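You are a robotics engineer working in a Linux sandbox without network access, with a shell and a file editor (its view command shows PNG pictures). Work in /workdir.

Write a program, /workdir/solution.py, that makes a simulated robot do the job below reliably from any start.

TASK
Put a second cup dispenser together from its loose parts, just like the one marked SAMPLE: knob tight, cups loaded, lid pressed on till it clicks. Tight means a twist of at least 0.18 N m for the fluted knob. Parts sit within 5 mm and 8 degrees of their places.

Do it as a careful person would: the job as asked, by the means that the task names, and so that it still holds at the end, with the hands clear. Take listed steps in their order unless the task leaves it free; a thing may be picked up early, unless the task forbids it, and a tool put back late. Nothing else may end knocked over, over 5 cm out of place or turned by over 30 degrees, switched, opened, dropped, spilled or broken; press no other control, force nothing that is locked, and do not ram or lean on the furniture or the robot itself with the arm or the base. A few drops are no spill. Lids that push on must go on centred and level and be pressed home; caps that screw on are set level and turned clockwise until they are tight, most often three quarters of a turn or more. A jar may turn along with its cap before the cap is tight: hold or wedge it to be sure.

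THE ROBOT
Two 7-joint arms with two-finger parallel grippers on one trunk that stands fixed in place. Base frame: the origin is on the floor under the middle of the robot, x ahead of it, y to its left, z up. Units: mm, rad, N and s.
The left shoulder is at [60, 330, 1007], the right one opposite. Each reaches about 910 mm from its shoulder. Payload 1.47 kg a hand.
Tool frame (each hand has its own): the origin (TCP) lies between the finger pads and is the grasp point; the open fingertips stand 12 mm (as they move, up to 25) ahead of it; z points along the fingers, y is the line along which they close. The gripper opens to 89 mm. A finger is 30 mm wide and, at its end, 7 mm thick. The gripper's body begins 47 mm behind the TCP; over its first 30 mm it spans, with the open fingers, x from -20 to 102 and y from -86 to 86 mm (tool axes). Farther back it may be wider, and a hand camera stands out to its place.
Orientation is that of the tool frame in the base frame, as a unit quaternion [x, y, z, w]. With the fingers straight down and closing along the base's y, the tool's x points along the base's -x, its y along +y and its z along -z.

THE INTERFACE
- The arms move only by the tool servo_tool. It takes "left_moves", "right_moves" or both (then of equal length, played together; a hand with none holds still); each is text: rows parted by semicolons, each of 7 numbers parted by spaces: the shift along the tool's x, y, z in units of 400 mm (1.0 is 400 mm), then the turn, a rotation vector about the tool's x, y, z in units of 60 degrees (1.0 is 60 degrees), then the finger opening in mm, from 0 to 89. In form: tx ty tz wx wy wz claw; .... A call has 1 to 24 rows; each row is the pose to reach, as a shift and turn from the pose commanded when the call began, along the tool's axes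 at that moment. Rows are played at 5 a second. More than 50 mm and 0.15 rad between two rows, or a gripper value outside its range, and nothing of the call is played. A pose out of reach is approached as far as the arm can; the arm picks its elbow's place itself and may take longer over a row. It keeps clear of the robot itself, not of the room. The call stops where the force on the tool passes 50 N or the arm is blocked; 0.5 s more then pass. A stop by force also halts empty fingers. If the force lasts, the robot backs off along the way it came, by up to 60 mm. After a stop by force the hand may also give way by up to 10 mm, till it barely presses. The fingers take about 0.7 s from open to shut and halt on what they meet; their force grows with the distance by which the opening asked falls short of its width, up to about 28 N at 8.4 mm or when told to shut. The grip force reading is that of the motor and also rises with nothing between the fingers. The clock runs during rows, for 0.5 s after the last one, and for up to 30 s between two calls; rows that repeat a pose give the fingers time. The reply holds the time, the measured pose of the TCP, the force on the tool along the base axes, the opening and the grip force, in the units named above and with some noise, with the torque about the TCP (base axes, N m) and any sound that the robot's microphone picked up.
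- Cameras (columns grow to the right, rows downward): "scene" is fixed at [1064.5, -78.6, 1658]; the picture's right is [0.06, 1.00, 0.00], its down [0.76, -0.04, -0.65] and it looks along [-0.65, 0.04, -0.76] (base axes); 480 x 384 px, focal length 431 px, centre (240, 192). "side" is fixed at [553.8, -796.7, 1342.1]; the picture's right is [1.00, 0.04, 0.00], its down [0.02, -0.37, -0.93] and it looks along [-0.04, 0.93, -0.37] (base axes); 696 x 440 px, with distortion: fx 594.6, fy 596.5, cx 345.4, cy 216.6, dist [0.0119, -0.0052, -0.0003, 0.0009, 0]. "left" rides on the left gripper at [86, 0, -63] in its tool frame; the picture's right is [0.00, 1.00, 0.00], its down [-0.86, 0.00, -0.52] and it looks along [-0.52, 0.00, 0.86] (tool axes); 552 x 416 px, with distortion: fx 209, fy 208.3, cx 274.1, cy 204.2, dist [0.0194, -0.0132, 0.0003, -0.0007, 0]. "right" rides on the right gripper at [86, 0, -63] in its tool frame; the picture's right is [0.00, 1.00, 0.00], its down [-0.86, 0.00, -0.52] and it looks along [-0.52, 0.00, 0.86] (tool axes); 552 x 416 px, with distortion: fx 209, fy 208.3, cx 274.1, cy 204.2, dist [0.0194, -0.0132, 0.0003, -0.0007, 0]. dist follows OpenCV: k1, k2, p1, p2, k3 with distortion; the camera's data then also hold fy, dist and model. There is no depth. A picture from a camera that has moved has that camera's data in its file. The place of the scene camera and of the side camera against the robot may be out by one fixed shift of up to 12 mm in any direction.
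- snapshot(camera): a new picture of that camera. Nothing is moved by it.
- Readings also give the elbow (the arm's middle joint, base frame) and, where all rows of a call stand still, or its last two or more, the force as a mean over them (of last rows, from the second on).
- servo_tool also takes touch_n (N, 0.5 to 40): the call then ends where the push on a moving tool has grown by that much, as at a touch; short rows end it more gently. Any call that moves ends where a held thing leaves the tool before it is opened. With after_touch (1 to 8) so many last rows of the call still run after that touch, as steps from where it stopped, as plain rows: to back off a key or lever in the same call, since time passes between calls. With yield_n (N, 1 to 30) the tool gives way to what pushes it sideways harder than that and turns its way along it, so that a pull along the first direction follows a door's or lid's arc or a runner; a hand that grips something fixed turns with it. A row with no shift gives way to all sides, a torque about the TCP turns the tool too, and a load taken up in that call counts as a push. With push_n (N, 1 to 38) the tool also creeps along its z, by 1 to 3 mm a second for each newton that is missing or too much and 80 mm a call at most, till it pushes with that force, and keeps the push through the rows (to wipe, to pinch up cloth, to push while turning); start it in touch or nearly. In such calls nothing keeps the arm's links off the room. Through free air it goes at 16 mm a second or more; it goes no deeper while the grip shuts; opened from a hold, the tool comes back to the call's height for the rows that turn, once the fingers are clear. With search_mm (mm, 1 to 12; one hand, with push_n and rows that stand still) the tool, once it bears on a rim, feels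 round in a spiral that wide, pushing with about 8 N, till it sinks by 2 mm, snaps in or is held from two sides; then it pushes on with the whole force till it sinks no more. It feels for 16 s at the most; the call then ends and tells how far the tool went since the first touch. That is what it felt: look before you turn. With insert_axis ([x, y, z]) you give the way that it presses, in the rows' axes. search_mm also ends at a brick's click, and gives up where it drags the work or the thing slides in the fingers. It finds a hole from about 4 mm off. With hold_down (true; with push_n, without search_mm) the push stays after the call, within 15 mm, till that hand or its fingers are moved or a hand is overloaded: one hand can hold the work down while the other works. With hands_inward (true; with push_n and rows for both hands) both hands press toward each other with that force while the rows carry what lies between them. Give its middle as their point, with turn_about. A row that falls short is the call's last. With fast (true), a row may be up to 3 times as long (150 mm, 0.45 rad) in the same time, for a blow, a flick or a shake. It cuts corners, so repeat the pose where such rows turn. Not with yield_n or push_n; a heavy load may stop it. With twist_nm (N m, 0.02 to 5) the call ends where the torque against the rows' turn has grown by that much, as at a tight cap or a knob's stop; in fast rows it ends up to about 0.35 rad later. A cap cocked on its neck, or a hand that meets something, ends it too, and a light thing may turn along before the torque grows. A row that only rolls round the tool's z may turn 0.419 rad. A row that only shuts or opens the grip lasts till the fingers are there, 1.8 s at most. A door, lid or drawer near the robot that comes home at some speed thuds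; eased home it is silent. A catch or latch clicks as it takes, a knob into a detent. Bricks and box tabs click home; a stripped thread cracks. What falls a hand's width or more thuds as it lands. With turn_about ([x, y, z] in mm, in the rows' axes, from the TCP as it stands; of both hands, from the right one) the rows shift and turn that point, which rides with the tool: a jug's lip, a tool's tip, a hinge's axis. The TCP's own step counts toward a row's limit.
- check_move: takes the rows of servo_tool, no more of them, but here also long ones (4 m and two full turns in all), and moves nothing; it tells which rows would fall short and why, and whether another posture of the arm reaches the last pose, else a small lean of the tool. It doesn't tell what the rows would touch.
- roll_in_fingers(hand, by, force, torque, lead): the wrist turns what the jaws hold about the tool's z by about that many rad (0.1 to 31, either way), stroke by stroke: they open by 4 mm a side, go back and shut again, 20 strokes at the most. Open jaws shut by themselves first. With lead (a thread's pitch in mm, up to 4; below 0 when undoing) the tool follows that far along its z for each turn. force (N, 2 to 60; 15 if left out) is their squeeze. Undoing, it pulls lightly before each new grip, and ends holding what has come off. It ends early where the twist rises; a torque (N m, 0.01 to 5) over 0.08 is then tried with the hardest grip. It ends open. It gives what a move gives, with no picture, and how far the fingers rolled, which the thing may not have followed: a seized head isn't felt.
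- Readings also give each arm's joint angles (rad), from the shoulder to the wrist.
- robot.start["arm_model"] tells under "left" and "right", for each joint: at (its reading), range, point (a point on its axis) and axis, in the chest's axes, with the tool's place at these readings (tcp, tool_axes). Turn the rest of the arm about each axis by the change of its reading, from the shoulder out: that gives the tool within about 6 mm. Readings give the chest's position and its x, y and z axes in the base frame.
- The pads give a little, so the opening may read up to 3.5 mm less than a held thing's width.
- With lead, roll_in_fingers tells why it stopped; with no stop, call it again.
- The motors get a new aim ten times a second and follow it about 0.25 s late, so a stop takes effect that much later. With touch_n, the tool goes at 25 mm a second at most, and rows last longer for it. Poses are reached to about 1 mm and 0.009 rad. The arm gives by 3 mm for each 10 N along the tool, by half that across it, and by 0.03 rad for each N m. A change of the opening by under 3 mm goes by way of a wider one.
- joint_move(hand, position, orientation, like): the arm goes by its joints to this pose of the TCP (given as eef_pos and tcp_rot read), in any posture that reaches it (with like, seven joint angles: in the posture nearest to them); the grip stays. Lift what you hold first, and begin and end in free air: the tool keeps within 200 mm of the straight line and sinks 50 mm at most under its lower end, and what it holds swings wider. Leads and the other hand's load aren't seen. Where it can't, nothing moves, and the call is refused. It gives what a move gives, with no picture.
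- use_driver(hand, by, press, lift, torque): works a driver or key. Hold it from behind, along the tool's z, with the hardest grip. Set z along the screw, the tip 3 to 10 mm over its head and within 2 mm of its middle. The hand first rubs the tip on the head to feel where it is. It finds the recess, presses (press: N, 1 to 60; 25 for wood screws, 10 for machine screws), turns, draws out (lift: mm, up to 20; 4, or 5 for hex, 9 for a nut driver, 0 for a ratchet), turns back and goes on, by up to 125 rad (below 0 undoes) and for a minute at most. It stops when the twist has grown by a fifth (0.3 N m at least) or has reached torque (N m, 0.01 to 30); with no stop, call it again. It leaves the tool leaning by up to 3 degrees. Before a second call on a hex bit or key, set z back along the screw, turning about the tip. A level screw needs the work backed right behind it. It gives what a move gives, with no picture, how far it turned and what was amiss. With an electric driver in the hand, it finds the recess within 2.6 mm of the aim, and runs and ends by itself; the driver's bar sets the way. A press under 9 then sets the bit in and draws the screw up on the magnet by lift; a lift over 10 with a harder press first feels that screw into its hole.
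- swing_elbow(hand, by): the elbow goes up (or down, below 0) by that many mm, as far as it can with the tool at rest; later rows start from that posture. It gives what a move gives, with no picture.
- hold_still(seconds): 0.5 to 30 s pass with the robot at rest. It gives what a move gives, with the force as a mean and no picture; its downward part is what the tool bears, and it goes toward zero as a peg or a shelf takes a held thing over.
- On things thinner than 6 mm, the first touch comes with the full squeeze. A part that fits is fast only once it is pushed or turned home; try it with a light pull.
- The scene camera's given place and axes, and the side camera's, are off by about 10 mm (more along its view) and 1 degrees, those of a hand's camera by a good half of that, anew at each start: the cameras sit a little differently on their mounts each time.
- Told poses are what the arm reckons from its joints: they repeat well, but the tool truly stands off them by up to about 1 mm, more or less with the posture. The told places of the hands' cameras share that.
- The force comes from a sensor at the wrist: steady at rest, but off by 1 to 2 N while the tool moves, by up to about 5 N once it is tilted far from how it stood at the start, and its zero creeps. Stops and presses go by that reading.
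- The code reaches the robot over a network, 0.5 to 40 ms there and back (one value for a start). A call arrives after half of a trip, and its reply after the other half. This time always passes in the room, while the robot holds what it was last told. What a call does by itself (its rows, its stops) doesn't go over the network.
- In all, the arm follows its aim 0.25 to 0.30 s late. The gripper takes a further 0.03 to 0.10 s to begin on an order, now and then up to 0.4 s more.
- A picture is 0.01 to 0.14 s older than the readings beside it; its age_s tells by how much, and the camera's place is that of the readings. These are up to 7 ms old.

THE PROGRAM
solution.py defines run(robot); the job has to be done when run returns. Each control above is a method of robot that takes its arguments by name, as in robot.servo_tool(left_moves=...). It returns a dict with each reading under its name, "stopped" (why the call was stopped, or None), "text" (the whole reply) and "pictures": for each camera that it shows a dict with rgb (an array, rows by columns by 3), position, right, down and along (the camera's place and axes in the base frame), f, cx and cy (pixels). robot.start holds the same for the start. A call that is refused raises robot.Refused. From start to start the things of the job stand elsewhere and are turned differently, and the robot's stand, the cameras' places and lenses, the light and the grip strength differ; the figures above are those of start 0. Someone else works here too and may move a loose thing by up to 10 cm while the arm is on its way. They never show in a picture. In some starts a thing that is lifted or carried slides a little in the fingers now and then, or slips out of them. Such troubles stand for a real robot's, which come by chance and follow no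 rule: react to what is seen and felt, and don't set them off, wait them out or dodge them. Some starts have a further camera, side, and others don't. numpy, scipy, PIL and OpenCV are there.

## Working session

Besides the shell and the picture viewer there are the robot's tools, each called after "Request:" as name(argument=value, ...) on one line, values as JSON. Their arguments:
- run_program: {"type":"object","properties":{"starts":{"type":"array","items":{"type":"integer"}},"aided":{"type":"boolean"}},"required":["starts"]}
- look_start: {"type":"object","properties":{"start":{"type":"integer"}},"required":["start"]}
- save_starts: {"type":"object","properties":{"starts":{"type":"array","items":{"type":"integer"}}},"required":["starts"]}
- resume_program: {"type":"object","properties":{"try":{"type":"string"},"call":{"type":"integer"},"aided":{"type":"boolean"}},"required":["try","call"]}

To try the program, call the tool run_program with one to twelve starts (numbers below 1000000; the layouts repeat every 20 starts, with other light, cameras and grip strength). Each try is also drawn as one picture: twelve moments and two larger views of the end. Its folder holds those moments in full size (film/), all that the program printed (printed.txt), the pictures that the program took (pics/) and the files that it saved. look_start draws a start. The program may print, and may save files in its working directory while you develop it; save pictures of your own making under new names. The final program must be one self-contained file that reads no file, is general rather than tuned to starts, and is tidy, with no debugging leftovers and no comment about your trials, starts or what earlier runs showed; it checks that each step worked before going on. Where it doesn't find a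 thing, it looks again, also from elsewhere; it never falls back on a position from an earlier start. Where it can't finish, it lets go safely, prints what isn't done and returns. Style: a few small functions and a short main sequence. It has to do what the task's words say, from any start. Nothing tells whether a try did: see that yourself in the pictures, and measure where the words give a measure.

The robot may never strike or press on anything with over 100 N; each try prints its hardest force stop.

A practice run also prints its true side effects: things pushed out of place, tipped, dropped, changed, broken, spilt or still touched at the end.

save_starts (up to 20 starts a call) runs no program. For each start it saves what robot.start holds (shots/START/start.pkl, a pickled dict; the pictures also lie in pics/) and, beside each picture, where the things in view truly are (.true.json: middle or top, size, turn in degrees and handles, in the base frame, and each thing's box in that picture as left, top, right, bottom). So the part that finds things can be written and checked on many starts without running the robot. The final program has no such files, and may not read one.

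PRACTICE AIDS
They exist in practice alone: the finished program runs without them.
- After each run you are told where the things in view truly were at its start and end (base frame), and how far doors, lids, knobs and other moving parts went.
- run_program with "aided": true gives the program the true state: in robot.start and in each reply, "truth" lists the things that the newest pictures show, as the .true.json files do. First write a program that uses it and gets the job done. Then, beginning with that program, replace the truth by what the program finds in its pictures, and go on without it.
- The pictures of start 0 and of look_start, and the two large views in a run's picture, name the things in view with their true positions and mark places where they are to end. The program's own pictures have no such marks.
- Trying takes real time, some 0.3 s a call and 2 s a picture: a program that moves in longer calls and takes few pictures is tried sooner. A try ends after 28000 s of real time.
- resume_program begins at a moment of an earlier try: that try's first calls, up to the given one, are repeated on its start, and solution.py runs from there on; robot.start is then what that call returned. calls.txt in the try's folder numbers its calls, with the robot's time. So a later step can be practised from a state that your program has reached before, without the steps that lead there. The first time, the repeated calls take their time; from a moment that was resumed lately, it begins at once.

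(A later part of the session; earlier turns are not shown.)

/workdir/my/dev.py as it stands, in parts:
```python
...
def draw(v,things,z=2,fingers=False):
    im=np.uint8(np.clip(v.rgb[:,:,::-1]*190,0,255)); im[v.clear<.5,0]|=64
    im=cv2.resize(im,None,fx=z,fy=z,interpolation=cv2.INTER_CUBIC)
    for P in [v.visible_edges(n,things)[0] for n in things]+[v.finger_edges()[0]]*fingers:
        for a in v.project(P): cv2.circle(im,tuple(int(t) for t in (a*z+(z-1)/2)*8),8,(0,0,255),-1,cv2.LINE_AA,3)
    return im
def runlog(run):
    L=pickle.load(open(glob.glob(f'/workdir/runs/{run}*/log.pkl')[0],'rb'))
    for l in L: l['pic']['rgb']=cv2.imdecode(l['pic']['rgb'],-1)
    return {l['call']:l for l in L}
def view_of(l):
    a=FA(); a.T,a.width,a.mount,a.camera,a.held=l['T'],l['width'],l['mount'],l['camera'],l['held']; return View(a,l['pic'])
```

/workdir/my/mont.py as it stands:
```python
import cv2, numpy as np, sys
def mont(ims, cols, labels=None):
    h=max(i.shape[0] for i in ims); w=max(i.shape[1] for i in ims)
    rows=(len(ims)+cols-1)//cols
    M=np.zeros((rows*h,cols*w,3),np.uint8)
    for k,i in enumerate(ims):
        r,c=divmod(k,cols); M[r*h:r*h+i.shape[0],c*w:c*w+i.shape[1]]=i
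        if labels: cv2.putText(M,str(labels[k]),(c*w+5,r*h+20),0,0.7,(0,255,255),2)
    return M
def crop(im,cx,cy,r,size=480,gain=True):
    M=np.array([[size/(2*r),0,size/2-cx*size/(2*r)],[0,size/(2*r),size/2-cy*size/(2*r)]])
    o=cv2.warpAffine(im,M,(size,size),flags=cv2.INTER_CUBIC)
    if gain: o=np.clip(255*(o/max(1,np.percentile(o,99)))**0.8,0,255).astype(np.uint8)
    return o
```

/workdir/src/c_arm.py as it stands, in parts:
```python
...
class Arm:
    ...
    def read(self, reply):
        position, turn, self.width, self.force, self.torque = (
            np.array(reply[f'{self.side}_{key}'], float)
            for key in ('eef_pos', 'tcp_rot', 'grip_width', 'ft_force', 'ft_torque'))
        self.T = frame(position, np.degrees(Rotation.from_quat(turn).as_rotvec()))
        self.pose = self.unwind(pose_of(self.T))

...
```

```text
truly, parts that move: scanner power key slides from 0 (shut) to 2 (open) mm: -0 at the start, -0 to -0 on the way, -0 at the end; scan key slides from 0 (shut) to 2 (open) mm: -0 at the start, -0 to -0 on the way, -0 at the end; blank ticket holder slides from 0 (shut) to 1533 (open) mm: 0 at the start, 0 to 0 on the way, 0 at the end; bare hook slides from 0 (shut) to 60 (open) mm: 0 at the start, 0 to 0 on the way, 0 at the end
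e fingers did not get hold of the column
Setback: the fingers did not get hold of the column
Setback: the fingers did not get hold of the column
Setback: the fingers did not get hold of the column
Setback: the fingers did not get hold of the column
Setback: the fingers did not get hold of the column
Setback: the fingers did not get hold of the column
Setback: the hand met something on its way to the column
Setback: the column is not where it was
Setback: the fingers did not get hold of the column
Not done: column, bracket, knob, collar, tube, cups, lid
 27  319 CLEAR knob [330.  92.]
 53  385 DROP column lean 35
 64  496 TILTED square column [490.0, -99.0, 911.0] -49.0 90 est [490.6 -99.9] -139 True
 64  502 RIGHT column [ 461. -126.]
 91  682 TILTED square column [-354.0, -1204.0, 11.0] -50.0 90 est [359.3 -35. ] 135 True
 91  685 RIGHT column [331.  -7.]
111  781 TILTED square column [-354.0, -1204.0, 11.0] -50.0 90 est [354.5 -30.7] 135 True
111  792 RIGHT column [326.  -2.]
130  901 TILTED square column [-354.0, -1204.0, 11.0] -50.0 90 est [300.3 175.2] 45 True
130  903 RIGHT column [272. 147.]
149  984 TILTED square column [-354.0, -1204.0, 11.0] -50.0 90 est [318.5 192.6] 45 True
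149  989 RIGHT column [290. 164.]
169 1067 TILTED square column [-354.0, -1204.0, 11.0] -50.0 90 est [315.4 189.8] 45 True
169 1076 RIGHT column [287. 162.]
188 1140 TILTED square column [-354.0, -1204.0, 11.0] -50.0 90 est [316.3 190.9] 45 True
188 1143 RIGHT column [288. 163.]
207 1202 TILTED square column [-354.0, -1204.0, 11.0] -50.0 90 est [319.1 192.8] 45 True
207 1206 RIGHT column [291. 165.]
226 1283 TILTED square column [-354.0, -1204.0, 11.0] -50.0 90 est [320.7 195.3] 45 True
226 1293 RIGHT column [292. 167.]
245 1349 TILTED square column [-354.0, -1204.0, 11.0] -50.0 90 est [335.6 209.5] 45 True
245 1357 RIGHT column [307. 181.]
264 1406 TILTED square column [-354.0, -1204.0, 11.0] -50.0 90 est [348.6 223.1] 45 True
264 1408 RIGHT column [320. 195.]
283 1453 TILTED square column [-354.0, -1204.0, 11.0] -50.0 90 est [347.3 221.4] 45 True
283 1455 RIGHT column [319. 193.]
302 1497 TILTED square column [-354.0, -1204.0, 11.0] -50.0 90 est [340.6 214.5] 45 True
302 1499 RIGHT column [312. 186.]
320 1549 TILTED square column [-354.0, -1204.0, 11.0] -50.0 90 est [337.3 211.3] 45 True
320 1551 RIGHT column [309. 183.]
335 1591 TILTED square column [-354.0, -1204.0, 11.0] -50.0 90 est [331.5 205.5] 45 True
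335 1593 RIGHT column [303. 177.] 
real s 1612 cpu 264 calls 344

start 82: the program ran to its end; ended at 688 s after 216 calls; force stops 0; side effects: none; picture: runs/019_start82/film.png
truly, at the start (base frame, mm): dispenser base middle [473.0, -13.0, 930.0], turned 52.0 degrees; drip dish middle [303.0, 30.0, 909.0], turned 70.0 degrees; square column middle [535.0, -123.0, 981.0], turned -33.0 degrees; ring bracket middle [627.0, -174.0, 912.0], turned 72.0 degrees; collar middle [394.0, 107.0, 917.0], turned -129.0 degrees; clear tube middle [695.0, -75.0, 937.0], turned 129.0 degrees; cup stack middle [747.0, 1.0, 968.0], turned -30.0 degrees; fluted knob middle [467.0, -141.0, 908.0], turned -47.0 degrees; dispenser lid middle [678.0, 55.0, 915.0], turned -46.0 degrees; sample cup dispenser middle [538.0, 162.0, 1031.0], turned 10.0 degrees; gift bag cord middle [679.0, 450.0, 1276.0]
truly, at the end (base frame, mm): dispenser base middle [473.0, -13.0, 930.0], turned 52.0 degrees; drip dish middle [146.0, -106.0, 55.0], turned 3.0 degrees; square column middle [535.0, -123.0, 981.0], turned -33.0 degrees; ring bracket middle [627.0, -174.0, 912.0], turned 72.0 degrees; collar middle [394.0, 107.0, 917.0], turned -129.0 degrees; clear tube middle [695.0, -75.0, 937.0], turned 129.0 degrees; cup stack middle [747.0, 1.0, 968.0], turned -30.0 degrees; fluted knob middle [467.0, -141.0, 908.0], turned -47.0 degrees; dispenser lid middle [678.0, 55.0, 915.0], turned -46.0 degrees; gift bag cord middle [679.0, 450.0, 1276.0]
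truly, parts that move: scanner power key slides from 0 (shut) to 2 (open) mm: -0 at the start, -0 to -0 on the way, -0 at the end; scan key slides from 0 (shut) to 2 (open) mm: -0 at the start, -0 to -0 on the way, -0 at the end; blank ticket holder slides from 0 (shut) to 1533 (open) mm: 0 at the start, 0 to 0 on the way, 0 at the end
Setback: the dish is not where it was
Setback: test drop
Setback: the dish is not where it was
Setback: the dish is not to be seen
Setback: the dish is not to be seen
Setback: the dish is not where it was
Setback: the dish is not where it was
Setback: the dish is not where it was
Setback: the dish is not where it was
Setback: the dish is not where it was
Setback: the dish is not where it was
Setback: the dish is not where it was
Setback: the dish is not where it was
Setback: the dish is not where it was
Setback: the dish is not where it was
Setback: the dish is not where it was
Not done: dish, column, bracket, knob, collar, tube, cups, lid
 31  321 DROP dish row 5 height 130 
real s 1464 cpu 259 calls 216

start 83: the program ran to its end; ended at 836 s after 279 calls; force stops 0; side effects: none; picture: runs/019_start83/film.png
truly, at the start (base frame, mm): dispenser base middle [537.0, 28.0, 930.0], turned -45.0 degrees; drip dish middle [431.0, -35.0, 909.0], turned -36.0 degrees; square column middle [612.0, 107.0, 981.0], turned -76.0 degrees; ring bracket middle [591.0, -100.0, 912.0], turned -48.0 degrees; collar middle [384.0, 173.0, 917.0], turned 50.0 degrees; clear tube middle [694.0, 65.0, 937.0], turned 171.0 degrees; cup stack middle [732.0, -191.0, 968.0], turned 168.0 degrees; fluted knob middle [656.0, -25.0, 908.0], turned 12.0 degrees; dispenser lid middle [342.0, 84.0, 915.0], turned 122.0 degrees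; sample cup dispenser middle [537.0, 233.0, 1031.0], turned 10.0 degrees
truly, at the end (base frame, mm): dispenser base middle [537.0, 28.0, 930.0], turned -45.0 degrees; drip dish middle [520.0, 12.0, 925.0], turned -59.0 degrees; square column middle [653.0, 129.0, 911.0], turned 131.0 degrees; ring bracket middle [591.0, -100.0, 912.0], turned -48.0 degrees; collar middle [384.0, 173.0, 917.0], turned 50.0 degrees; clear tube middle [694.0, 65.0, 937.0], turned 171.0 degrees; cup stack middle [732.0, -191.0, 968.0], turned 168.0 degrees; fluted knob middle [656.0, -25.0, 908.0], turned 12.0 degrees; dispenser lid middle [342.0, 84.0, 915.0], turned 122.0 degrees; sample cup dispenser middle [537.0, 233.0, 1031.0], turned 10.0 degrees
truly, parts that move: scanner power key slides from 0 (shut) to 2 (open) mm: -0 at the start, -0 to -0 on the way, -0 at the end; scan key slides from 0 (shut) to 2 (open) mm: -0 at the start, -0 to -0 on the way, -0 at the end; blank ticket holder slides from 0 (shut) to 1533 (open) mm: 0 at the start, 0 to 0 on the way, 0 at the end; bare hook slides from 0 (shut) to 60 (open) mm: 0 at the start, 0 to 0 on the way, 0 at the end; comb hook slides from 0 (shut) to 60 (open) mm: 0 at the start, 0 to 0 on the way, 0 at the end
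 not where it was
Setback: the column is not where it was
Setback: the column is not where it was
Setback: the fingers did not get hold of the column
Setback: the column is not where it was
Setback: the column is not where it was
Setback: the column is not where it was
Setback: the column is not where it was
Setback: the left arm was stopped in row 6 (left hand): the arm was blocked (forearm on something outside); the commanded pose is now the measured one
Setback: the fingers did not get hold of the column
Setback: the column is not where it was
Setback: the fingers did not get hold of the column
Setback: the fingers did not get hold of the column
Setback: the column is not where it was
Not done: column, bracket, knob, collar, tube, cups, lid
 18  228 DROP dish row 3 height 128
 56  402 DROP column row 3 height 116
 68  513 TILTED square column [653.0, 129.0, 911.0] 131.0 90 est [339.  -14.5] 135 True
 68  525 RIGHT column [339. -15.]
 81  594 TILTED square column [653.0, 129.0, 911.0] 131.0 90 est [338.4 -15. ] 135 True
 81  598 RIGHT column [338. -15.]
 94  722 TILTED square column [653.0, 129.0, 911.0] 131.0 90 est [ 651.6 -375. ] 59 False
108  831 TILTED square column [653.0, 129.0, 911.0] 131.0 90 est [360.4 -36.1] -45 True
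108  843 RIGHT column [360. -36.]
129  941 TILTED square column [653.0, 129.0, 911.0] 131.0 90 est [367.2 -43.2] -45 True
129  948 RIGHT column [396. -71.]
145 1041 TILTED square column [653.0, 129.0, 911.0] 131.0 90 est [ 645.8 -372.1] 59 False
158 1162 TILTED square column [653.0, 129.0, 911.0] 131.0 90 est [325.   -1.1] 135 True
158 1168 RIGHT column [297.  27.]
173 1248 TILTED square column [653.0, 129.0, 911.0] 131.0 90 est [332.3  -9.1] 135 True
173 1252 RIGHT column [304.  19.]
188 1362 TILTED square column [653.0, 129.0, 911.0] 131.0 90 est [424.9 300.1] 45 True
188 1364 RIGHT column [397. 272.]
201 1443 TILTED square column [653.0, 129.0, 911.0] 131.0 90 est [374.7 -50.1] -45 True
201 1446 RIGHT column [450. -33.]
220 1501 TILTED square column [653.0, 129.0, 911.0] 131.0 90 est [381.5 -58.7] -44 True
220 1503 RIGHT column [450. -33.]
235 1542 TILTED square column [653.0, 129.0, 911.0] 131.0 90 est [394.8 -48.5] -45 True
235 1544 RIGHT column [366. -20.]
256 1597 TILTED square column [653.0, 129.0, 911.0] 131.0 90 est [380.7 -56. ] -45 True
256 1600 RIGHT column [450. -33.]
276 1653 TILTED square column [653.0, 129.0, 911.0] 131.0 90 est [380. -56.] -45 True
276 1656 RIGHT column [450. -33.] 
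real s 1669 cpu 317 calls 279

start 84: the program ran to its end; ended at 660 s after 197 calls; force stops 0; side effects: none; picture: runs/019_start84/film.png
truly, at the start (base frame, mm): dispenser base middle [550.0, -10.0, 930.0], turned -90.0 degrees; drip dish middle [465.0, 227.0, 909.0], turned 109.0 degrees; square column middle [561.0, -136.0, 981.0], turned -122.0 degrees; ring bracket middle [537.0, -246.0, 912.0], turned -69.0 degrees; collar middle [500.0, 126.0, 917.0], turned -119.0 degrees; clear tube middle [653.0, -134.0, 937.0], turned -79.0 degrees; cup stack middle [427.0, -35.0, 968.0], turned 103.0 degrees; fluted knob middle [506.0, -106.0, 908.0], turned -49.0 degrees; dispenser lid middle [714.0, -28.0, 915.0], turned -106.0 degrees; sample cup dispenser middle [694.0, 134.0, 1031.0], turned -35.0 degrees; scanner power key middle [685.0, -230.0, 924.0], slid to -0.0 (shut 0.0, open 2.0)
truly, at the end (base frame, mm): dispenser base middle [550.0, -10.0, 930.0], turned -90.0 degrees; drip dish middle [506.0, 116.0, 936.0], turned 54.0 degrees; square column middle [561.0, -136.0, 981.0], turned -122.0 degrees; ring bracket middle [537.0, -246.0, 912.0], turned -69.0 degrees; collar middle [506.0, 116.0, 917.0], turned -118.0 degrees; clear tube middle [653.0, -134.0, 937.0], turned -79.0 degrees; cup stack middle [427.0, -35.0, 968.0], turned 103.0 degrees; fluted knob middle [506.0, -106.0, 908.0], turned -49.0 degrees; dispenser lid middle [714.0, -28.0, 915.0], turned -106.0 degrees
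truly, parts that move: scanner power key slides from 0 (shut) to 2 (open) mm: -0 at the start, -0 to -0 on the way, -0 at the end; scan key slides from 0 (shut) to 2 (open) mm: -0 at the start, -0 to -0 on the way, -0 at the end; blank ticket holder slides from 0 (shut) to 1533 (open) mm: 0 at the start, 0 to 0 on the way, 0 at the end
Setback: test drop
Setback: the collar is not to be seen
Setback: the dish is not where it was
Setback: the dish is not where it was
Setback: the dish is not where it was
Setback: the dish is not where it was
Setback: the dish is not where it was
Setback: the collar is not to be seen
Setback: the dish is not where it was
Setback: the dish is not where it was
Setback: the collar is not to be seen
Setback: the dish is not where it was
Setback: the dish is not where it was
Setback: the dish is not where it was
Setback: the right arm was stopped in row 2 (right hand): the arm was blocked; the commanded pose is now the measured one
Setback: the dish is not where it was
Not done: dish, column, bracket, knob, collar, tube, cups, lid
 18  251 DROP dish row 3 height 130
 30  322 TILTED drip dish [506.0, 116.0, 936.0] 54.0 84 est [ 755.7 -225.4] 0 False
 40  374 TILTED drip dish [506.0, 116.0, 936.0] 54.0 84 est [ 756.6 -227.2] 0 False
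 53  476 TILTED drip dish [506.0, 116.0, 936.0] 54.0 84 est [ 755.2 -225.5] 0 False
 66  582 TILTED drip dish [506.0, 116.0, 936.0] 54.0 84 est [ 756.1 -225.9] 0 False
 79  662 TILTED drip dish [506.0, 116.0, 936.0] 54.0 84 est [ 755.8 -226.1] 0 False
 93  770 TILTED drip dish [506.0, 116.0, 936.0] 54.0 84 est [ 765.5 -227.6] 0 False
106  867 TILTED drip dish [506.0, 116.0, 936.0] 54.0 84 est [ 757.5 -227.1] 0 False
117  915 TILTED drip dish [506.0, 116.0, 936.0] 54.0 84 est [ 756.4 -226.5] 0 False
130 1005 TILTED drip dish [506.0, 116.0, 936.0] 54.0 84 est [ 754.3 -225.6] 0 False
143 1085 TILTED drip dish [506.0, 116.0, 936.0] 54.0 84 est [ 755.6 -225.7] 0 False
153 1141 TILTED drip dish [506.0, 116.0, 936.0] 54.0 84 est [ 754.6 -225.3] 0 False
166 1230 TILTED drip dish [506.0, 116.0, 936.0] 54.0 84 est [ 753.9 -225.2] 0 False
179 1307 TILTED drip dish [506.0, 116.0, 936.0] 54.0 84 est [ 755.8 -225.1] 0 False
193 1412 TILTED drip dish [506.0, 116.0, 936.0] 54.0 84 est [ 755. -225.] 0 False 
real s 1449 cpu 282 calls 197

start 85: the program ran to its end; ended at 729 s after 285 calls; force stops 6, the hardest at 50 N; side effects: none; picture: runs/019_start85/film.png
truly, at the start (base frame, mm): dispenser base middle [499.0, -46.0, 930.0], turned -43.0 degrees; drip dish middle [326.0, 21.0, 909.0], turned -9.0 degrees; square column middle [642.0, -56.0, 981.0], turned -53.0 degrees; ring bracket middle [695.0, -198.0, 912.0], turned -58.0 degrees; collar middle [429.0, 71.0, 917.0], turned -43.0 degrees; clear tube middle [692.0, -5.0, 937.0], turned 48.0 degrees; cup stack middle [544.0, -200.0, 968.0], turned -179.0 degrees; fluted knob middle [384.0, -33.0, 908.0], turned 133.0 degrees; dispenser lid middle [622.0, 50.0, 915.0], turned -45.0 degrees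; sample cup dispenser middle [538.0, 162.0, 1031.0], turned 10.0 degrees; gift bag cord middle [679.0, 450.0, 1276.0]
truly, at the end (base frame, mm): dispenser base middle [499.0, -46.0, 930.0], turned -43.0 degrees; drip dish middle [482.0, -64.0, 925.0], turned -66.0 degrees; square column middle [668.0, -5.0, 911.0], turned -128.0 degrees; ring bracket middle [695.0, -198.0, 912.0], turned -58.0 degrees; collar middle [429.0, 71.0, 917.0], turned -43.0 degrees; clear tube middle [713.0, -3.0, 937.0], turned 39.0 degrees; cup stack middle [544.0, -200.0, 968.0], turned -179.0 degrees; fluted knob middle [384.0, -33.0, 908.0], turned 133.0 degrees; dispenser lid middle [326.0, 22.0, 915.0], turned -43.0 degrees
truly, parts that move: scanner power key slides from 0 (shut) to 2 (open) mm: -0 at the start, -0 to -0 on the way, -0 at the end; scan key slides from 0 (shut) to 2 (open) mm: -0 at the start, -0 to -0 on the way, -0 at the end; blank ticket holder slides from 0 (shut) to 1533 (open) mm: 0 at the start, 0 to 0 on the way, 0 at the end; bare hook slides from 0 (shut) to 60 (open) mm: 0 at the start, 0 to 0 on the way, -0 at the end; comb hook slides from 0 (shut) to 60 (open) mm: 0 at the start, 0 to 0 on the way, 0 at the end
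old of the column
Setback: the left arm was stopped in row 20 (left hand): the force on the tool passed its limit at 50 N (the readings are from after the stop); the commanded pose is now the measured one
Setback: the fingers did not get hold of the column
Setback: the left arm was stopped in row 2 (left hand): the arm was blocked (hand on something outside); the commanded pose is now the measured one
Setback: the fingers did not get hold of the column
Setback: the left arm was stopped in row 19 (left hand): the force on the tool passed its limit at 50 N (the readings are from after the stop); the commanded pose is now the measured one
Not done: column, bracket, knob, collar, tube, cups, lid
 28  327 CLEAR lid [326.  22.]
 55  399 DROP column lean 35
 66  502 TILTED square column [668.0, -5.0, 911.0] -128.0 90 est [595.  299.4] 135 True
 66  505 RIGHT column [567. 328.]
 78  567 TILTED square column [668.0, -5.0, 911.0] -128.0 90 est [614.3 311.7] 135 True
 78  569 RIGHT column [586. 340.]
 95  642 TILTED square column [668.0, -5.0, 911.0] -128.0 90 est [612.  314.8] 135 True
 95  654 RIGHT column [584. 343.]
114  719 TILTED square column [668.0, -5.0, 911.0] -128.0 90 est [612.4 314.5] 135 True
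114  724 RIGHT column [584. 343.]
127  791 TILTED square column [668.0, -5.0, 911.0] -128.0 90 est [614.5 311. ] 136 True
127  800 RIGHT column [586. 339.]
148  876 TILTED square column [668.0, -5.0, 911.0] -128.0 90 est [611.1 315.9] 135 True
148  884 RIGHT column [583. 344.]
168  954 TILTED square column [668.0, -5.0, 911.0] -128.0 90 est [613.1 311.7] 135 True
168  961 RIGHT column [585. 340.]
180 1013 TILTED square column [668.0, -5.0, 911.0] -128.0 90 est [613.1 311.8] 135 True
180 1015 RIGHT column [585. 340.]
196 1083 TILTED square column [668.0, -5.0, 911.0] -128.0 90 est [610.9 315.7] 135 True
196 1089 RIGHT column [583. 344.]
215 1155 TILTED square column [668.0, -5.0, 911.0] -128.0 90 est [614.8 311.4] 136 True
215 1160 RIGHT column [586. 339.]
227 1213 TILTED square column [668.0, -5.0, 911.0] -128.0 90 est [613.8 311.2] 135 True
227 1217 RIGHT column [585. 339.]
247 1296 TILTED square column [668.0, -5.0, 911.0] -128.0 90 est [607.2 287.5] 135 True
247 1300 RIGHT column [579. 316.]
264 1363 TILTED square column [668.0, -5.0, 911.0] -128.0 90 est [614.4 266.1] 135 True
264 1368 RIGHT column [586. 294.]
283 1414 TILTED square column [668.0, -5.0, 911.0] -128.0 90 est [636.  290.1] 135 True
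283 1416 RIGHT column [608. 318.] 
real s 1427 cpu 212 calls 285
```

```bash
cd /workdir && awk '$1>=63 && $1<=82' runs/019_start81/dev.txt | cut -c1-230; grep -h 'stuck\|inserted' runs/019_start*/dev.txt | cut -c1-60 | head -20
```

```text
 63  412 route right [[401.0, -220.0, 1250.0, 0.0, 30.0], [250.0, -400.0, 1270.0, -0.0, 0.0], [250.0, -400.0, 1270.0, -0.0, 0.0]] gap 264.0 264.0
 64  414       r t=145.3 n=7 [ 249.  -400.3 1269.8    0.1   -0.1] F [0.3, -0.1, -0.3] Tz 0.0 w 88.7   
 64  419 confirm base 2 like 0.42 moved [-0.2 -0.5  0.7] err [-0.5  0.1]
 64  421 confirm bracket 1 like 0.51 moved [-0.2 -0.1  0.2] err [ 0.3 -0.3]
 64  422 confirm knob 1 like 0.63 moved [-1.8  1.2  0. ] err [ 0.3 -0.8]
 64  424 confirm collar 1 like 0.24 moved [0.6 0.1 0. ] err [ 0.5 -0.6]
 64  425 confirm collar 1 like 0.25 moved [ 0.8  0.2 -0. ] err [ 0.7 -0.5]
 64  427 confirm tube 1 like 0.49 moved [-0.   0.4  0. ] err [0.1 0.2]
 64  428 confirm cups 1 like 0.40 moved [0.2 0.4 0. ] err [0.6 0.2]
 64  430 confirm lid 1 like 0.56 moved [ 0.1  0.1 -0. ] err [-0.2 -0.3]
 64  496 survey base:[-0.5  0.1 -0. ]0.4 sample:[ 0.4 -0.6 -0. ]0.3 bracket:[ 0.3 -0.3  0. ]0.6 tube:[0.1 0.2 0. ] cups:[ 0.6  0.2 -0. ] lid:[-0.2 -0.3 -0. ] collar:[ 0.7 -0.5  0. ] dish:[-0.1 -0.2 -0. ] knob:[ 0.3 -0.8 -0. ] colu
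 64  496 TILTED square column [490.0, -99.0, 911.0] -49.0 90 est [490.6 -99.9] -139 True
 64  502 RIGHT column [ 461. -126.]
 64  502 TAKE ['column'] left [ 458. -128.  932. -139.  -20.] [ 450. -114. 1028.  -49.   70.] gap 22.8 cost 29
 64  502 route left [[249.0, 400.0, 1270.0, -0.0, 0.0], [458.0, -128.0, 1013.0, -139.0, -20.0], [458.0, -128.0, 1013.0, -139.0, -20.0]] gap 53.0 32.0
 65  525       l t=176.1 n=23 [ 458.2 -129.1 1013.7 -138.6  -19.9] F [-0.2, 0.2, 0.1] Tz 0.0 w 46.0   
 66  528 confirm column 1 like 0.51 moved [ 0.  -0.3  0. ] err [122.1 105.5]
 67  529       l t=177.3 n=2 [ 458.  -127.   995.9 -139.   -19.9] F [-0.2, 0.1, -0.1] Tz -0.01 w 46.0   
 68  530 confirm column 1 like 0.52 moved [ 0.  -0.6  0. ] err [121.4 105.7]
 69  531       l t=178.5 n=2 [ 458.1 -127.1  996.1 -139.   -19.9] F [-0.2, -0.1, 0.1] Tz 0.0 w 46.0   
 70  534       l t=181.8 n=14 [ 457.3 -127.6  932.  -138.7  -20.1] F [-0.4, 0.2, 0.1] Tz -0.02 w 46.0 {'touch_n': 6}  
 71  535       l t=183.0 n=1 [ 457.2 -127.6  932.1 -138.7  -20.1] F [-0.2, 0.0, 0.3] Tz -0.02 w 22.0   
 72  538       l t=184.8 n=6 [ 457.2 -128.4 1013.5 -138.7  -19.8] F [0.1, -0.1, -1.9] Tz 0.02 w 22.0   
 72  539 route left [[457.0, -128.0, 1048.0, -139.0, -20.0], [447.0, -110.0, 1105.0, -49.0, 70.0], [447.0, -110.0, 1105.0, -49.0, 70.0]] gap 65.0 23.0
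 73  548       l t=190.4 n=22 [ 446.7 -110.  1105.5  -48.7   69.7] F [0.1, 0.1, -2.1] Tz 0.05 w 22.0   
 74  550 look, held column true-est [-0.2 -0.3 -0.7]
 74  552 grip column [-0.4 -0.2 -0.1  0.1] 114 [-0.4 -0.2 -0.1  0.2] 113 
 75  555       l t=193.2 n=5 [ 446.4 -111.  1039.6  -48.8   69.7] F [-0.4, 0.2, -2.2] Tz 0.08 w 22.0   
 76  558       l t=195.0 n=8 [ 447.1 -111.2 1024.   -49.    70.2] F [-0.4, -0.4, -0.8] Tz 0.1 w 22.0 {'touch_n': 6} stopped in row 6 (left hand): the force on the tool changed by as much as was asked; the c 
 77  560       l t=195.9 n=1 [ 447.  -111.2 1024.   -49.    70.2] F [-0.9, -0.1, -0.3] Tz 0.11 w 35.5   
 78  562       l t=197.5 n=5 [ 447.8 -111.2 1094.   -48.9   69.8] F [-0.6, -0.1, -0.4] Tz 0.09 w 35.5   thud, thud
 78  565 TAKE ['column'] left [ 459. -124. 1032.  -49.   10.] [ 529.   62. 1048.  -44.   10.] gap 48.6 cost 4
 78  566 route left [[448.0, -111.0, 1094.0, -49.0, 70.0], [459.0, -124.0, 1114.0, -49.0, 10.0], [459.0, -124.0, 1114.0, -49.0, 10.0]] gap 25.0 25.0
 79  572       l t=203.9 n=10 [ 457.8 -124.  1112.8  -48.7   10.1] F [-0.2, 0.0, 0.3] Tz 0.02 w 45.6   thud, thud, thud
 80  574 confirm column 1 like -0.01 moved [-0.1  0.  -0. ] err [ 876.3 1129.7]
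 80  574 confirm column 1 like 0.14 moved [1.1 9.  4.5] err [ 883.9 1134.7]
 80  574 SETBACK the column is not where it was
 80  575 route left [[458.0, -124.0, 1113.0, -49.0, 10.0], [250.0, 400.0, 1270.0, 0.0, 0.0], [250.0, 400.0, 1270.0, 0.0, 0.0]] gap 47.0 36.0
 81  580       l t=208.3 n=16 [ 251.2  401.9 1268.7   -0.1   -0.2] F [-0.5, -0.5, 0.2] Tz 0.0 w 45.6   
 81  580 route left [[251.0, 402.0, 1269.0, -0.0, -0.0], [450.0, 130.0, 1250.0, -90.0, 30.0], [450.0, 130.0, 1250.0, -90.0, 30.0]] gap 98.0 98.0
 82  584       l t=212.2 n=16 [ 450.2  128.9 1251.3  -90.2   30. ] F [-0.3, -0.6, -0.4] Tz 0.05 w 88.7   
 44  354 inserted dish -1.3
 44  349 inserted dish 0.5
 58  460 inserted dish -0.4
 44  350 inserted dish 0.2
 24  287 inserted dish 0.3
 44  356 inserted dish 0.5
 25  291 inserted dish -0.5
```

```bash
cd /workdir && export OMP_NUM_THREADS=1 OPENBLAS_NUM_THREADS=1 && python - <<'EOF'
import sys
exec(open('my/dev.py').read())
L=runlog('019_start81'); c=[k for k in L if 64<k<82]; print(c)
IM=[]
for k in c[:4]:
    l=L[k]; v=view_of(l); th=dict(l['things'])
    if l['held']: th[l['held'][0]]=v.tool@l['held'][1]
    IM.append(cv2.resize(draw(v,th,2),None,fx=.7,fy=.7,interpolation=cv2.INTER_AREA))
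cv2.imwrite('my/a.png',mont(IM,2))
EOF
```

```text
[66, 68, 74, 80]
```

View /workdir/my/a.png

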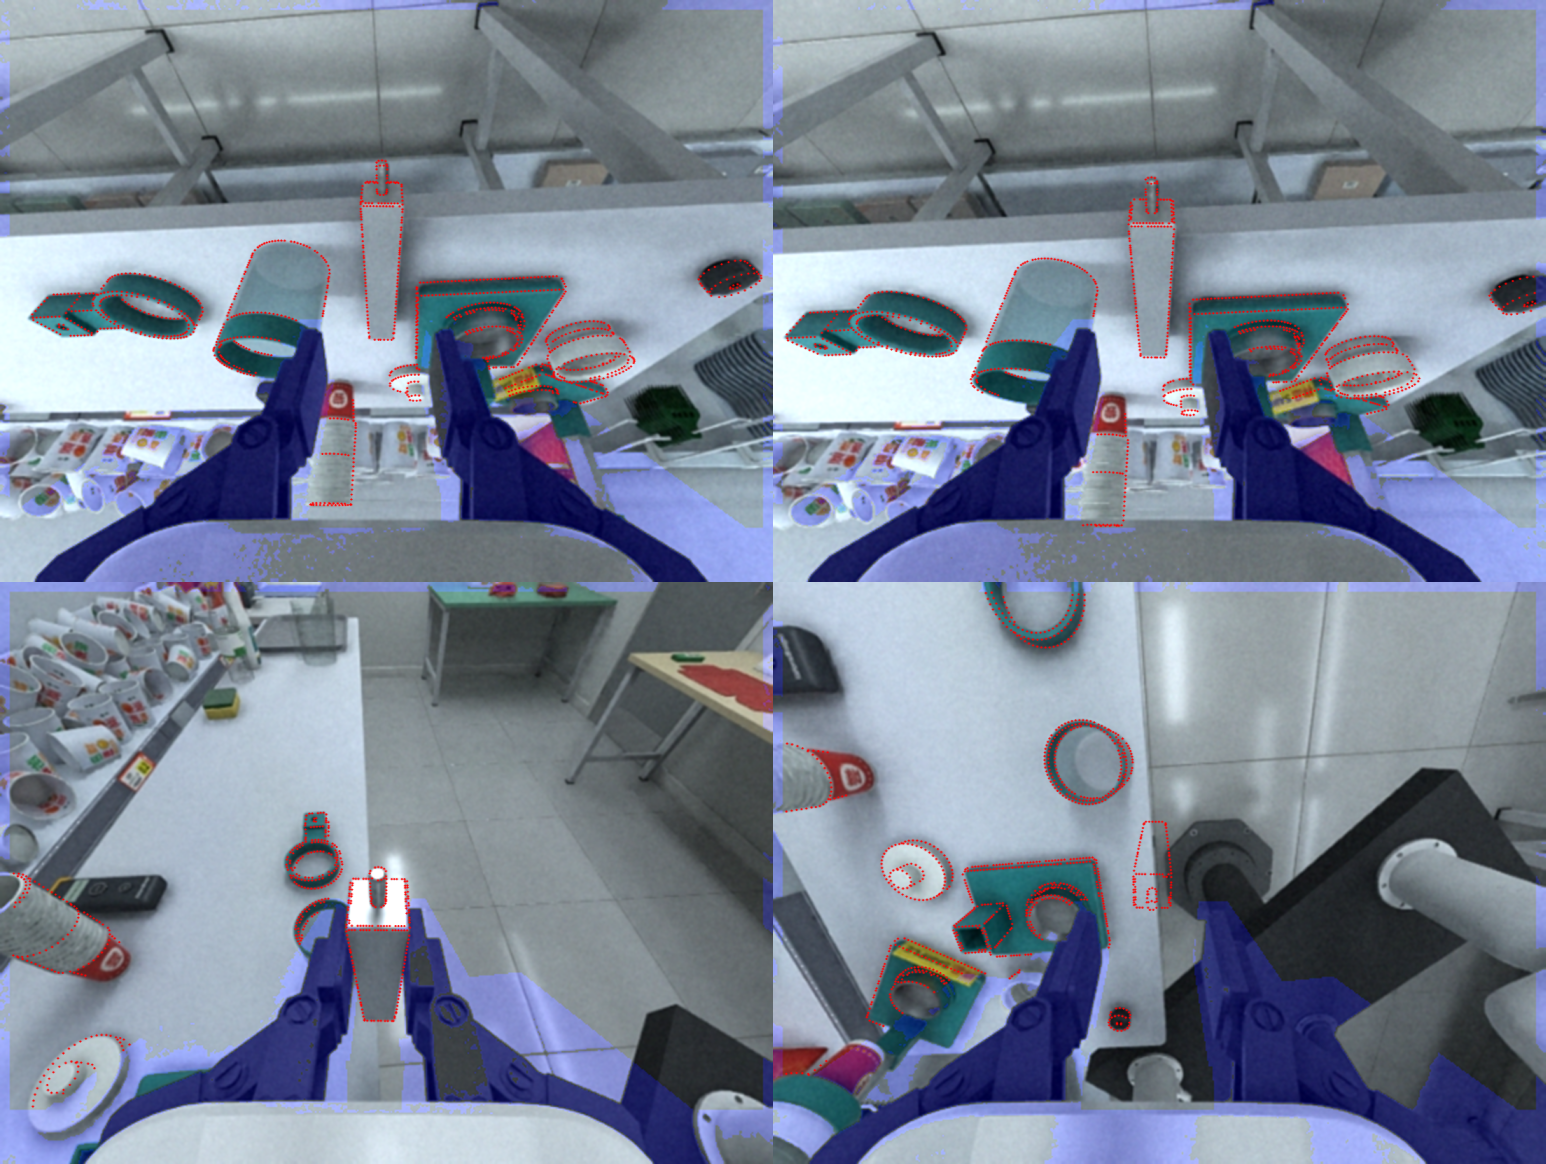

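```bash
cd /workdir && ls && wc -l src/*.py && cat build.sh && cat src/z_dev.py
```

```text
build.sh
my
pics
runs
shots
solution.py
src
start0
  233 src/a_model.py
  267 src/b_vision.py
  199 src/c_arm.py
  135 src/d_plan.py
  348 src/e_job.py
  103 src/z_dev.py
 1285 total
#!/bin/bash
# usage: build.sh dev|final
cd /workdir
if [ "$1" = dev ]; then cat src/[a-z]_*.py > solution.py; else cat src/[a-y]_*.py | grep -v '# DEV$' > solution.py; fi
python -c "import ast;ast.parse(open('solution.py').read())" && wc -l solution.py


# ================================================================ development wrapper
import pickle, time, traceback
np.set_printoptions(suppress=True, precision=2, linewidth=200)
NAMES = {'dispenser base': ('base', 24), 'drip dish': ('dish', 0), 'square column': ('column', 0), 'ring bracket': ('bracket', 25.5), 'collar': ('collar', 0),
  'clear tube': ('tube', 0), 'cup stack': ('cups', 0), 'fluted knob': ('knob', 0), 'dispenser lid': ('lid', 0), 'sample cup dispenser': ('sample', 23)}
D = dict(log=[], lines=[], job=None, call=0, t0=time.time(), truth=None)
def true_things(truth):
    out = {}
    for t in truth or []:
        if t['name'] in NAMES:
            n, off = NAMES[t['name']]
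            out[n] = frame([*t['centre'][:2], t['foot_top_z'][0]], UP*(t['yaw'] + 90)) @ frame([-off, 0, 0])
            if 70 < t.get('tilt', 0) < 110 and n in TALL: out[n] = frame([*t['centre'][:2], TABLE], UP*(t['yaw'] + 90)) @ lying(n)
    return out
def note(*a):
    D['lines'].append(f"{D['call']:3d} {time.time()-D['t0']:4.0f} " + ' '.join(map(str, a)))
    open('dev.txt', 'a').write(D['lines'][-1] + '\n')
def errors(names=None):
    tr, th = true_things(D['truth']), D['job'].things
    return ' '.join(f"{n}:{(th[n]-tr[n])[:3,3].round(1)}" + (f"{wrap(yaw_of(th[n])-yaw_of(tr[n]),PERIOD[n]):.1f}" if n in PERIOD else '') for n in (names or th) if n in tr and n in th)
class Spy:
    def __init__(s, robot): s.r, s.start, s.Refused = robot, robot.start, robot.Refused
    def snapshot(s, **k):
        r = s.r.snapshot(**k); D['call'] += 1; D['truth'] = r.get('truth'); D['pic'] = r['pictures'][k['camera']]
        return r
    def __getattr__(s, name):
        def f(**k):
            r = getattr(s.r, name)(**k); D['call'] += 1
            side = k.get('hand') or ('left' if 'left_moves' in k else 'right')
            T = frame(np.array(r[side + '_eef_pos']), np.degrees(Rotation.from_quat(r[side + '_tcp_rot']).as_rotvec()))
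            n = k.get(side + '_moves', '').count(';') + 1
            opts = {a: b for a, b in k.items() if not a.endswith('moves') and a != 'insert_axis'}
            note('     ', side[0], f"t={r['time_s']} n={n}", pose_of(T).round(1), 'F', r[side + '_ft_force'], 'Tz', r[side + '_ft_torque'][2], 'w', r[side + '_grip_width'], opts or '', (r['stopped'] or '')[:90], r.get('heard') or '')
            return r
        return f
_look = Arm.look
def look(arm):
    v = _look(arm); j = D['job']
    pic = dict(D['pic']); pic['rgb'] = cv2.imencode('.png', np.asarray(pic['rgb']))[1]
    D['log'].append(dict(call=D['call'], cam=arm.side, pic=pic, T=arm.T, width=arm.width, mount=arm.mount, camera=arm.camera, held=arm.held, things=dict(j.things), todo=list(j.todo), truth=D['truth']))
    if arm.held and D['truth']:
        tr = true_things(D['truth']); n = arm.held[0]
        if n in tr: note('look, held', n, 'true-est', (tr[n] - arm.T @ arm.held[1])[:3, 3].round(1))
    return v
Arm.look = look
_init = Job.__init__
def init(s, robot): _init(s, robot); D['job'] = s
Job.__init__ = init
def spy(name, after):
    f = globals()[name]
    def g(*a, **k):
        r = f(*a, **k); after(r, *a, **k); return r
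    globals()[name] = g
_align = align
def align(views, things, names, pivot, error, tries=1):
    before = things[names[0]]; r = _align(views, things, names, pivot, error, tries)
    if tries == 4:
        tr = true_things(D['truth']).get(names[0])
        note('confirm', names[0], len(names), f'like {r:.2f} moved', offset(inverse(before) @ things[names[0]])[[0, 1, 5]].round(1), *(['err', (things[names[0]] - tr)[:2, 3].round(1)] if tr is not None else []))
    return r
spy('survey', lambda r, job, a: note('survey', errors() or {n: T[:2, 3].round().tolist() for n, T in job.things.items()}, [offset(a.mount).round(1) for a in job.arms]))
_take = take_hold
def take_hold(job, name, way):
    note('TAKE', name, way.arm.side, way.grasp.round(), way.place.round(), 'gap', round(way.gap, 1), 'cost', round(way.cost)); return _take(job, name, way)
spy('clearing_move', lambda r, *a: r and note('CLEAR', r[0], r[1][:2, 3].round()))
_survey = survey
def survey(job, a):
    try: _survey(job, a)
    finally:
        seen = {t['name']: t for l in D['log'][-4:] for t in l['truth'] or []}
        for t in seen.values():
            if t['name'] in NAMES and t.get('tilt', 0) > 5: note('TILTED', t['name'], t['centre'], t['yaw'], t['tilt'], 'est', *([footing(NAMES[t['name']][0], job.things[NAMES[t['name']][0]])[:2, 3].round(1), round(yaw_of(job.things[NAMES[t['name']][0]])), has_fallen(job.things[NAMES[t['name']][0]])] if NAMES[t['name']][0] in job.things else [None]))
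spy('righting_move', lambda r, *a: note('RIGHT', a[2], r[:2, 3].round()))
DROP = 'mixed'
if DROP:
    ATTEMPTS = 16
    _send, _aim, dropped = Arm.send, aim, set()
    def aim(job, arm, name, heading):
        rng = D.setdefault('rng', np.random.default_rng(int(abs(job.things['base'][0, 3]) * 1000)))
        mode = D.setdefault('mode', DROP if DROP in ('natural', 'topple') else rng.choice(['natural', 'topple']))
        if name not in dropped and (mode == 'natural' or name in TALL):
            dropped.add(name)
            if mode == 'topple':
                arm.go_to(arm.pose + [0, 0, -20, rng.uniform(-30, 30), 0]); lean = 35 if arm.pose[4] < 15 or rng.random() < .5 else -40
                arm.move(arm.pose + [0, 0, 0, 0, lean]); arm.held = None; arm.grip(opening_for(name, 24)); arm.go_to(raised(arm.pose, 100))
                note('DROP', name, 'lean', lean); raise Setback('test drop')
            def send(s, frames, openings=None, **o):
                Arm.send = _send; k = min(int(rng.integers(1, 6)), len(frames) - 1); s.held = None; frames = frames[:k + 3]
                note('DROP', name, 'row', k, 'height', round(frames[k - 1][2, 3] - s.T[2, 3] + hover_height(name)))
                _send(s, frames, ([0] * k + [opening_for(name, 8)] * 3)[:len(frames)]); raise Setback('test drop')
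            Arm.send = send
        return _aim(job, arm, name, heading)
SKIP = bool(DROP)
if SKIP:
    def tighten(*a): pass
_run = run
def run(robot):
    try: _run(Spy(robot))
    except Exception as e: note(traceback.format_exc()); print('CRASH', repr(e))
    pickle.dump(D['log'], open('log.pkl', 'wb'))
    print('\n'.join(l for l in D['lines'] if any(w in l for w in ('CLEAR', 'TILTED', 'RIGHT', 'DROP', 'stuck')) or 'thud' in l and not DROP), '\nreal s', round(time.time() - D['t0']), 'cpu', round(time.process_time()), 'calls', D['call'])
```

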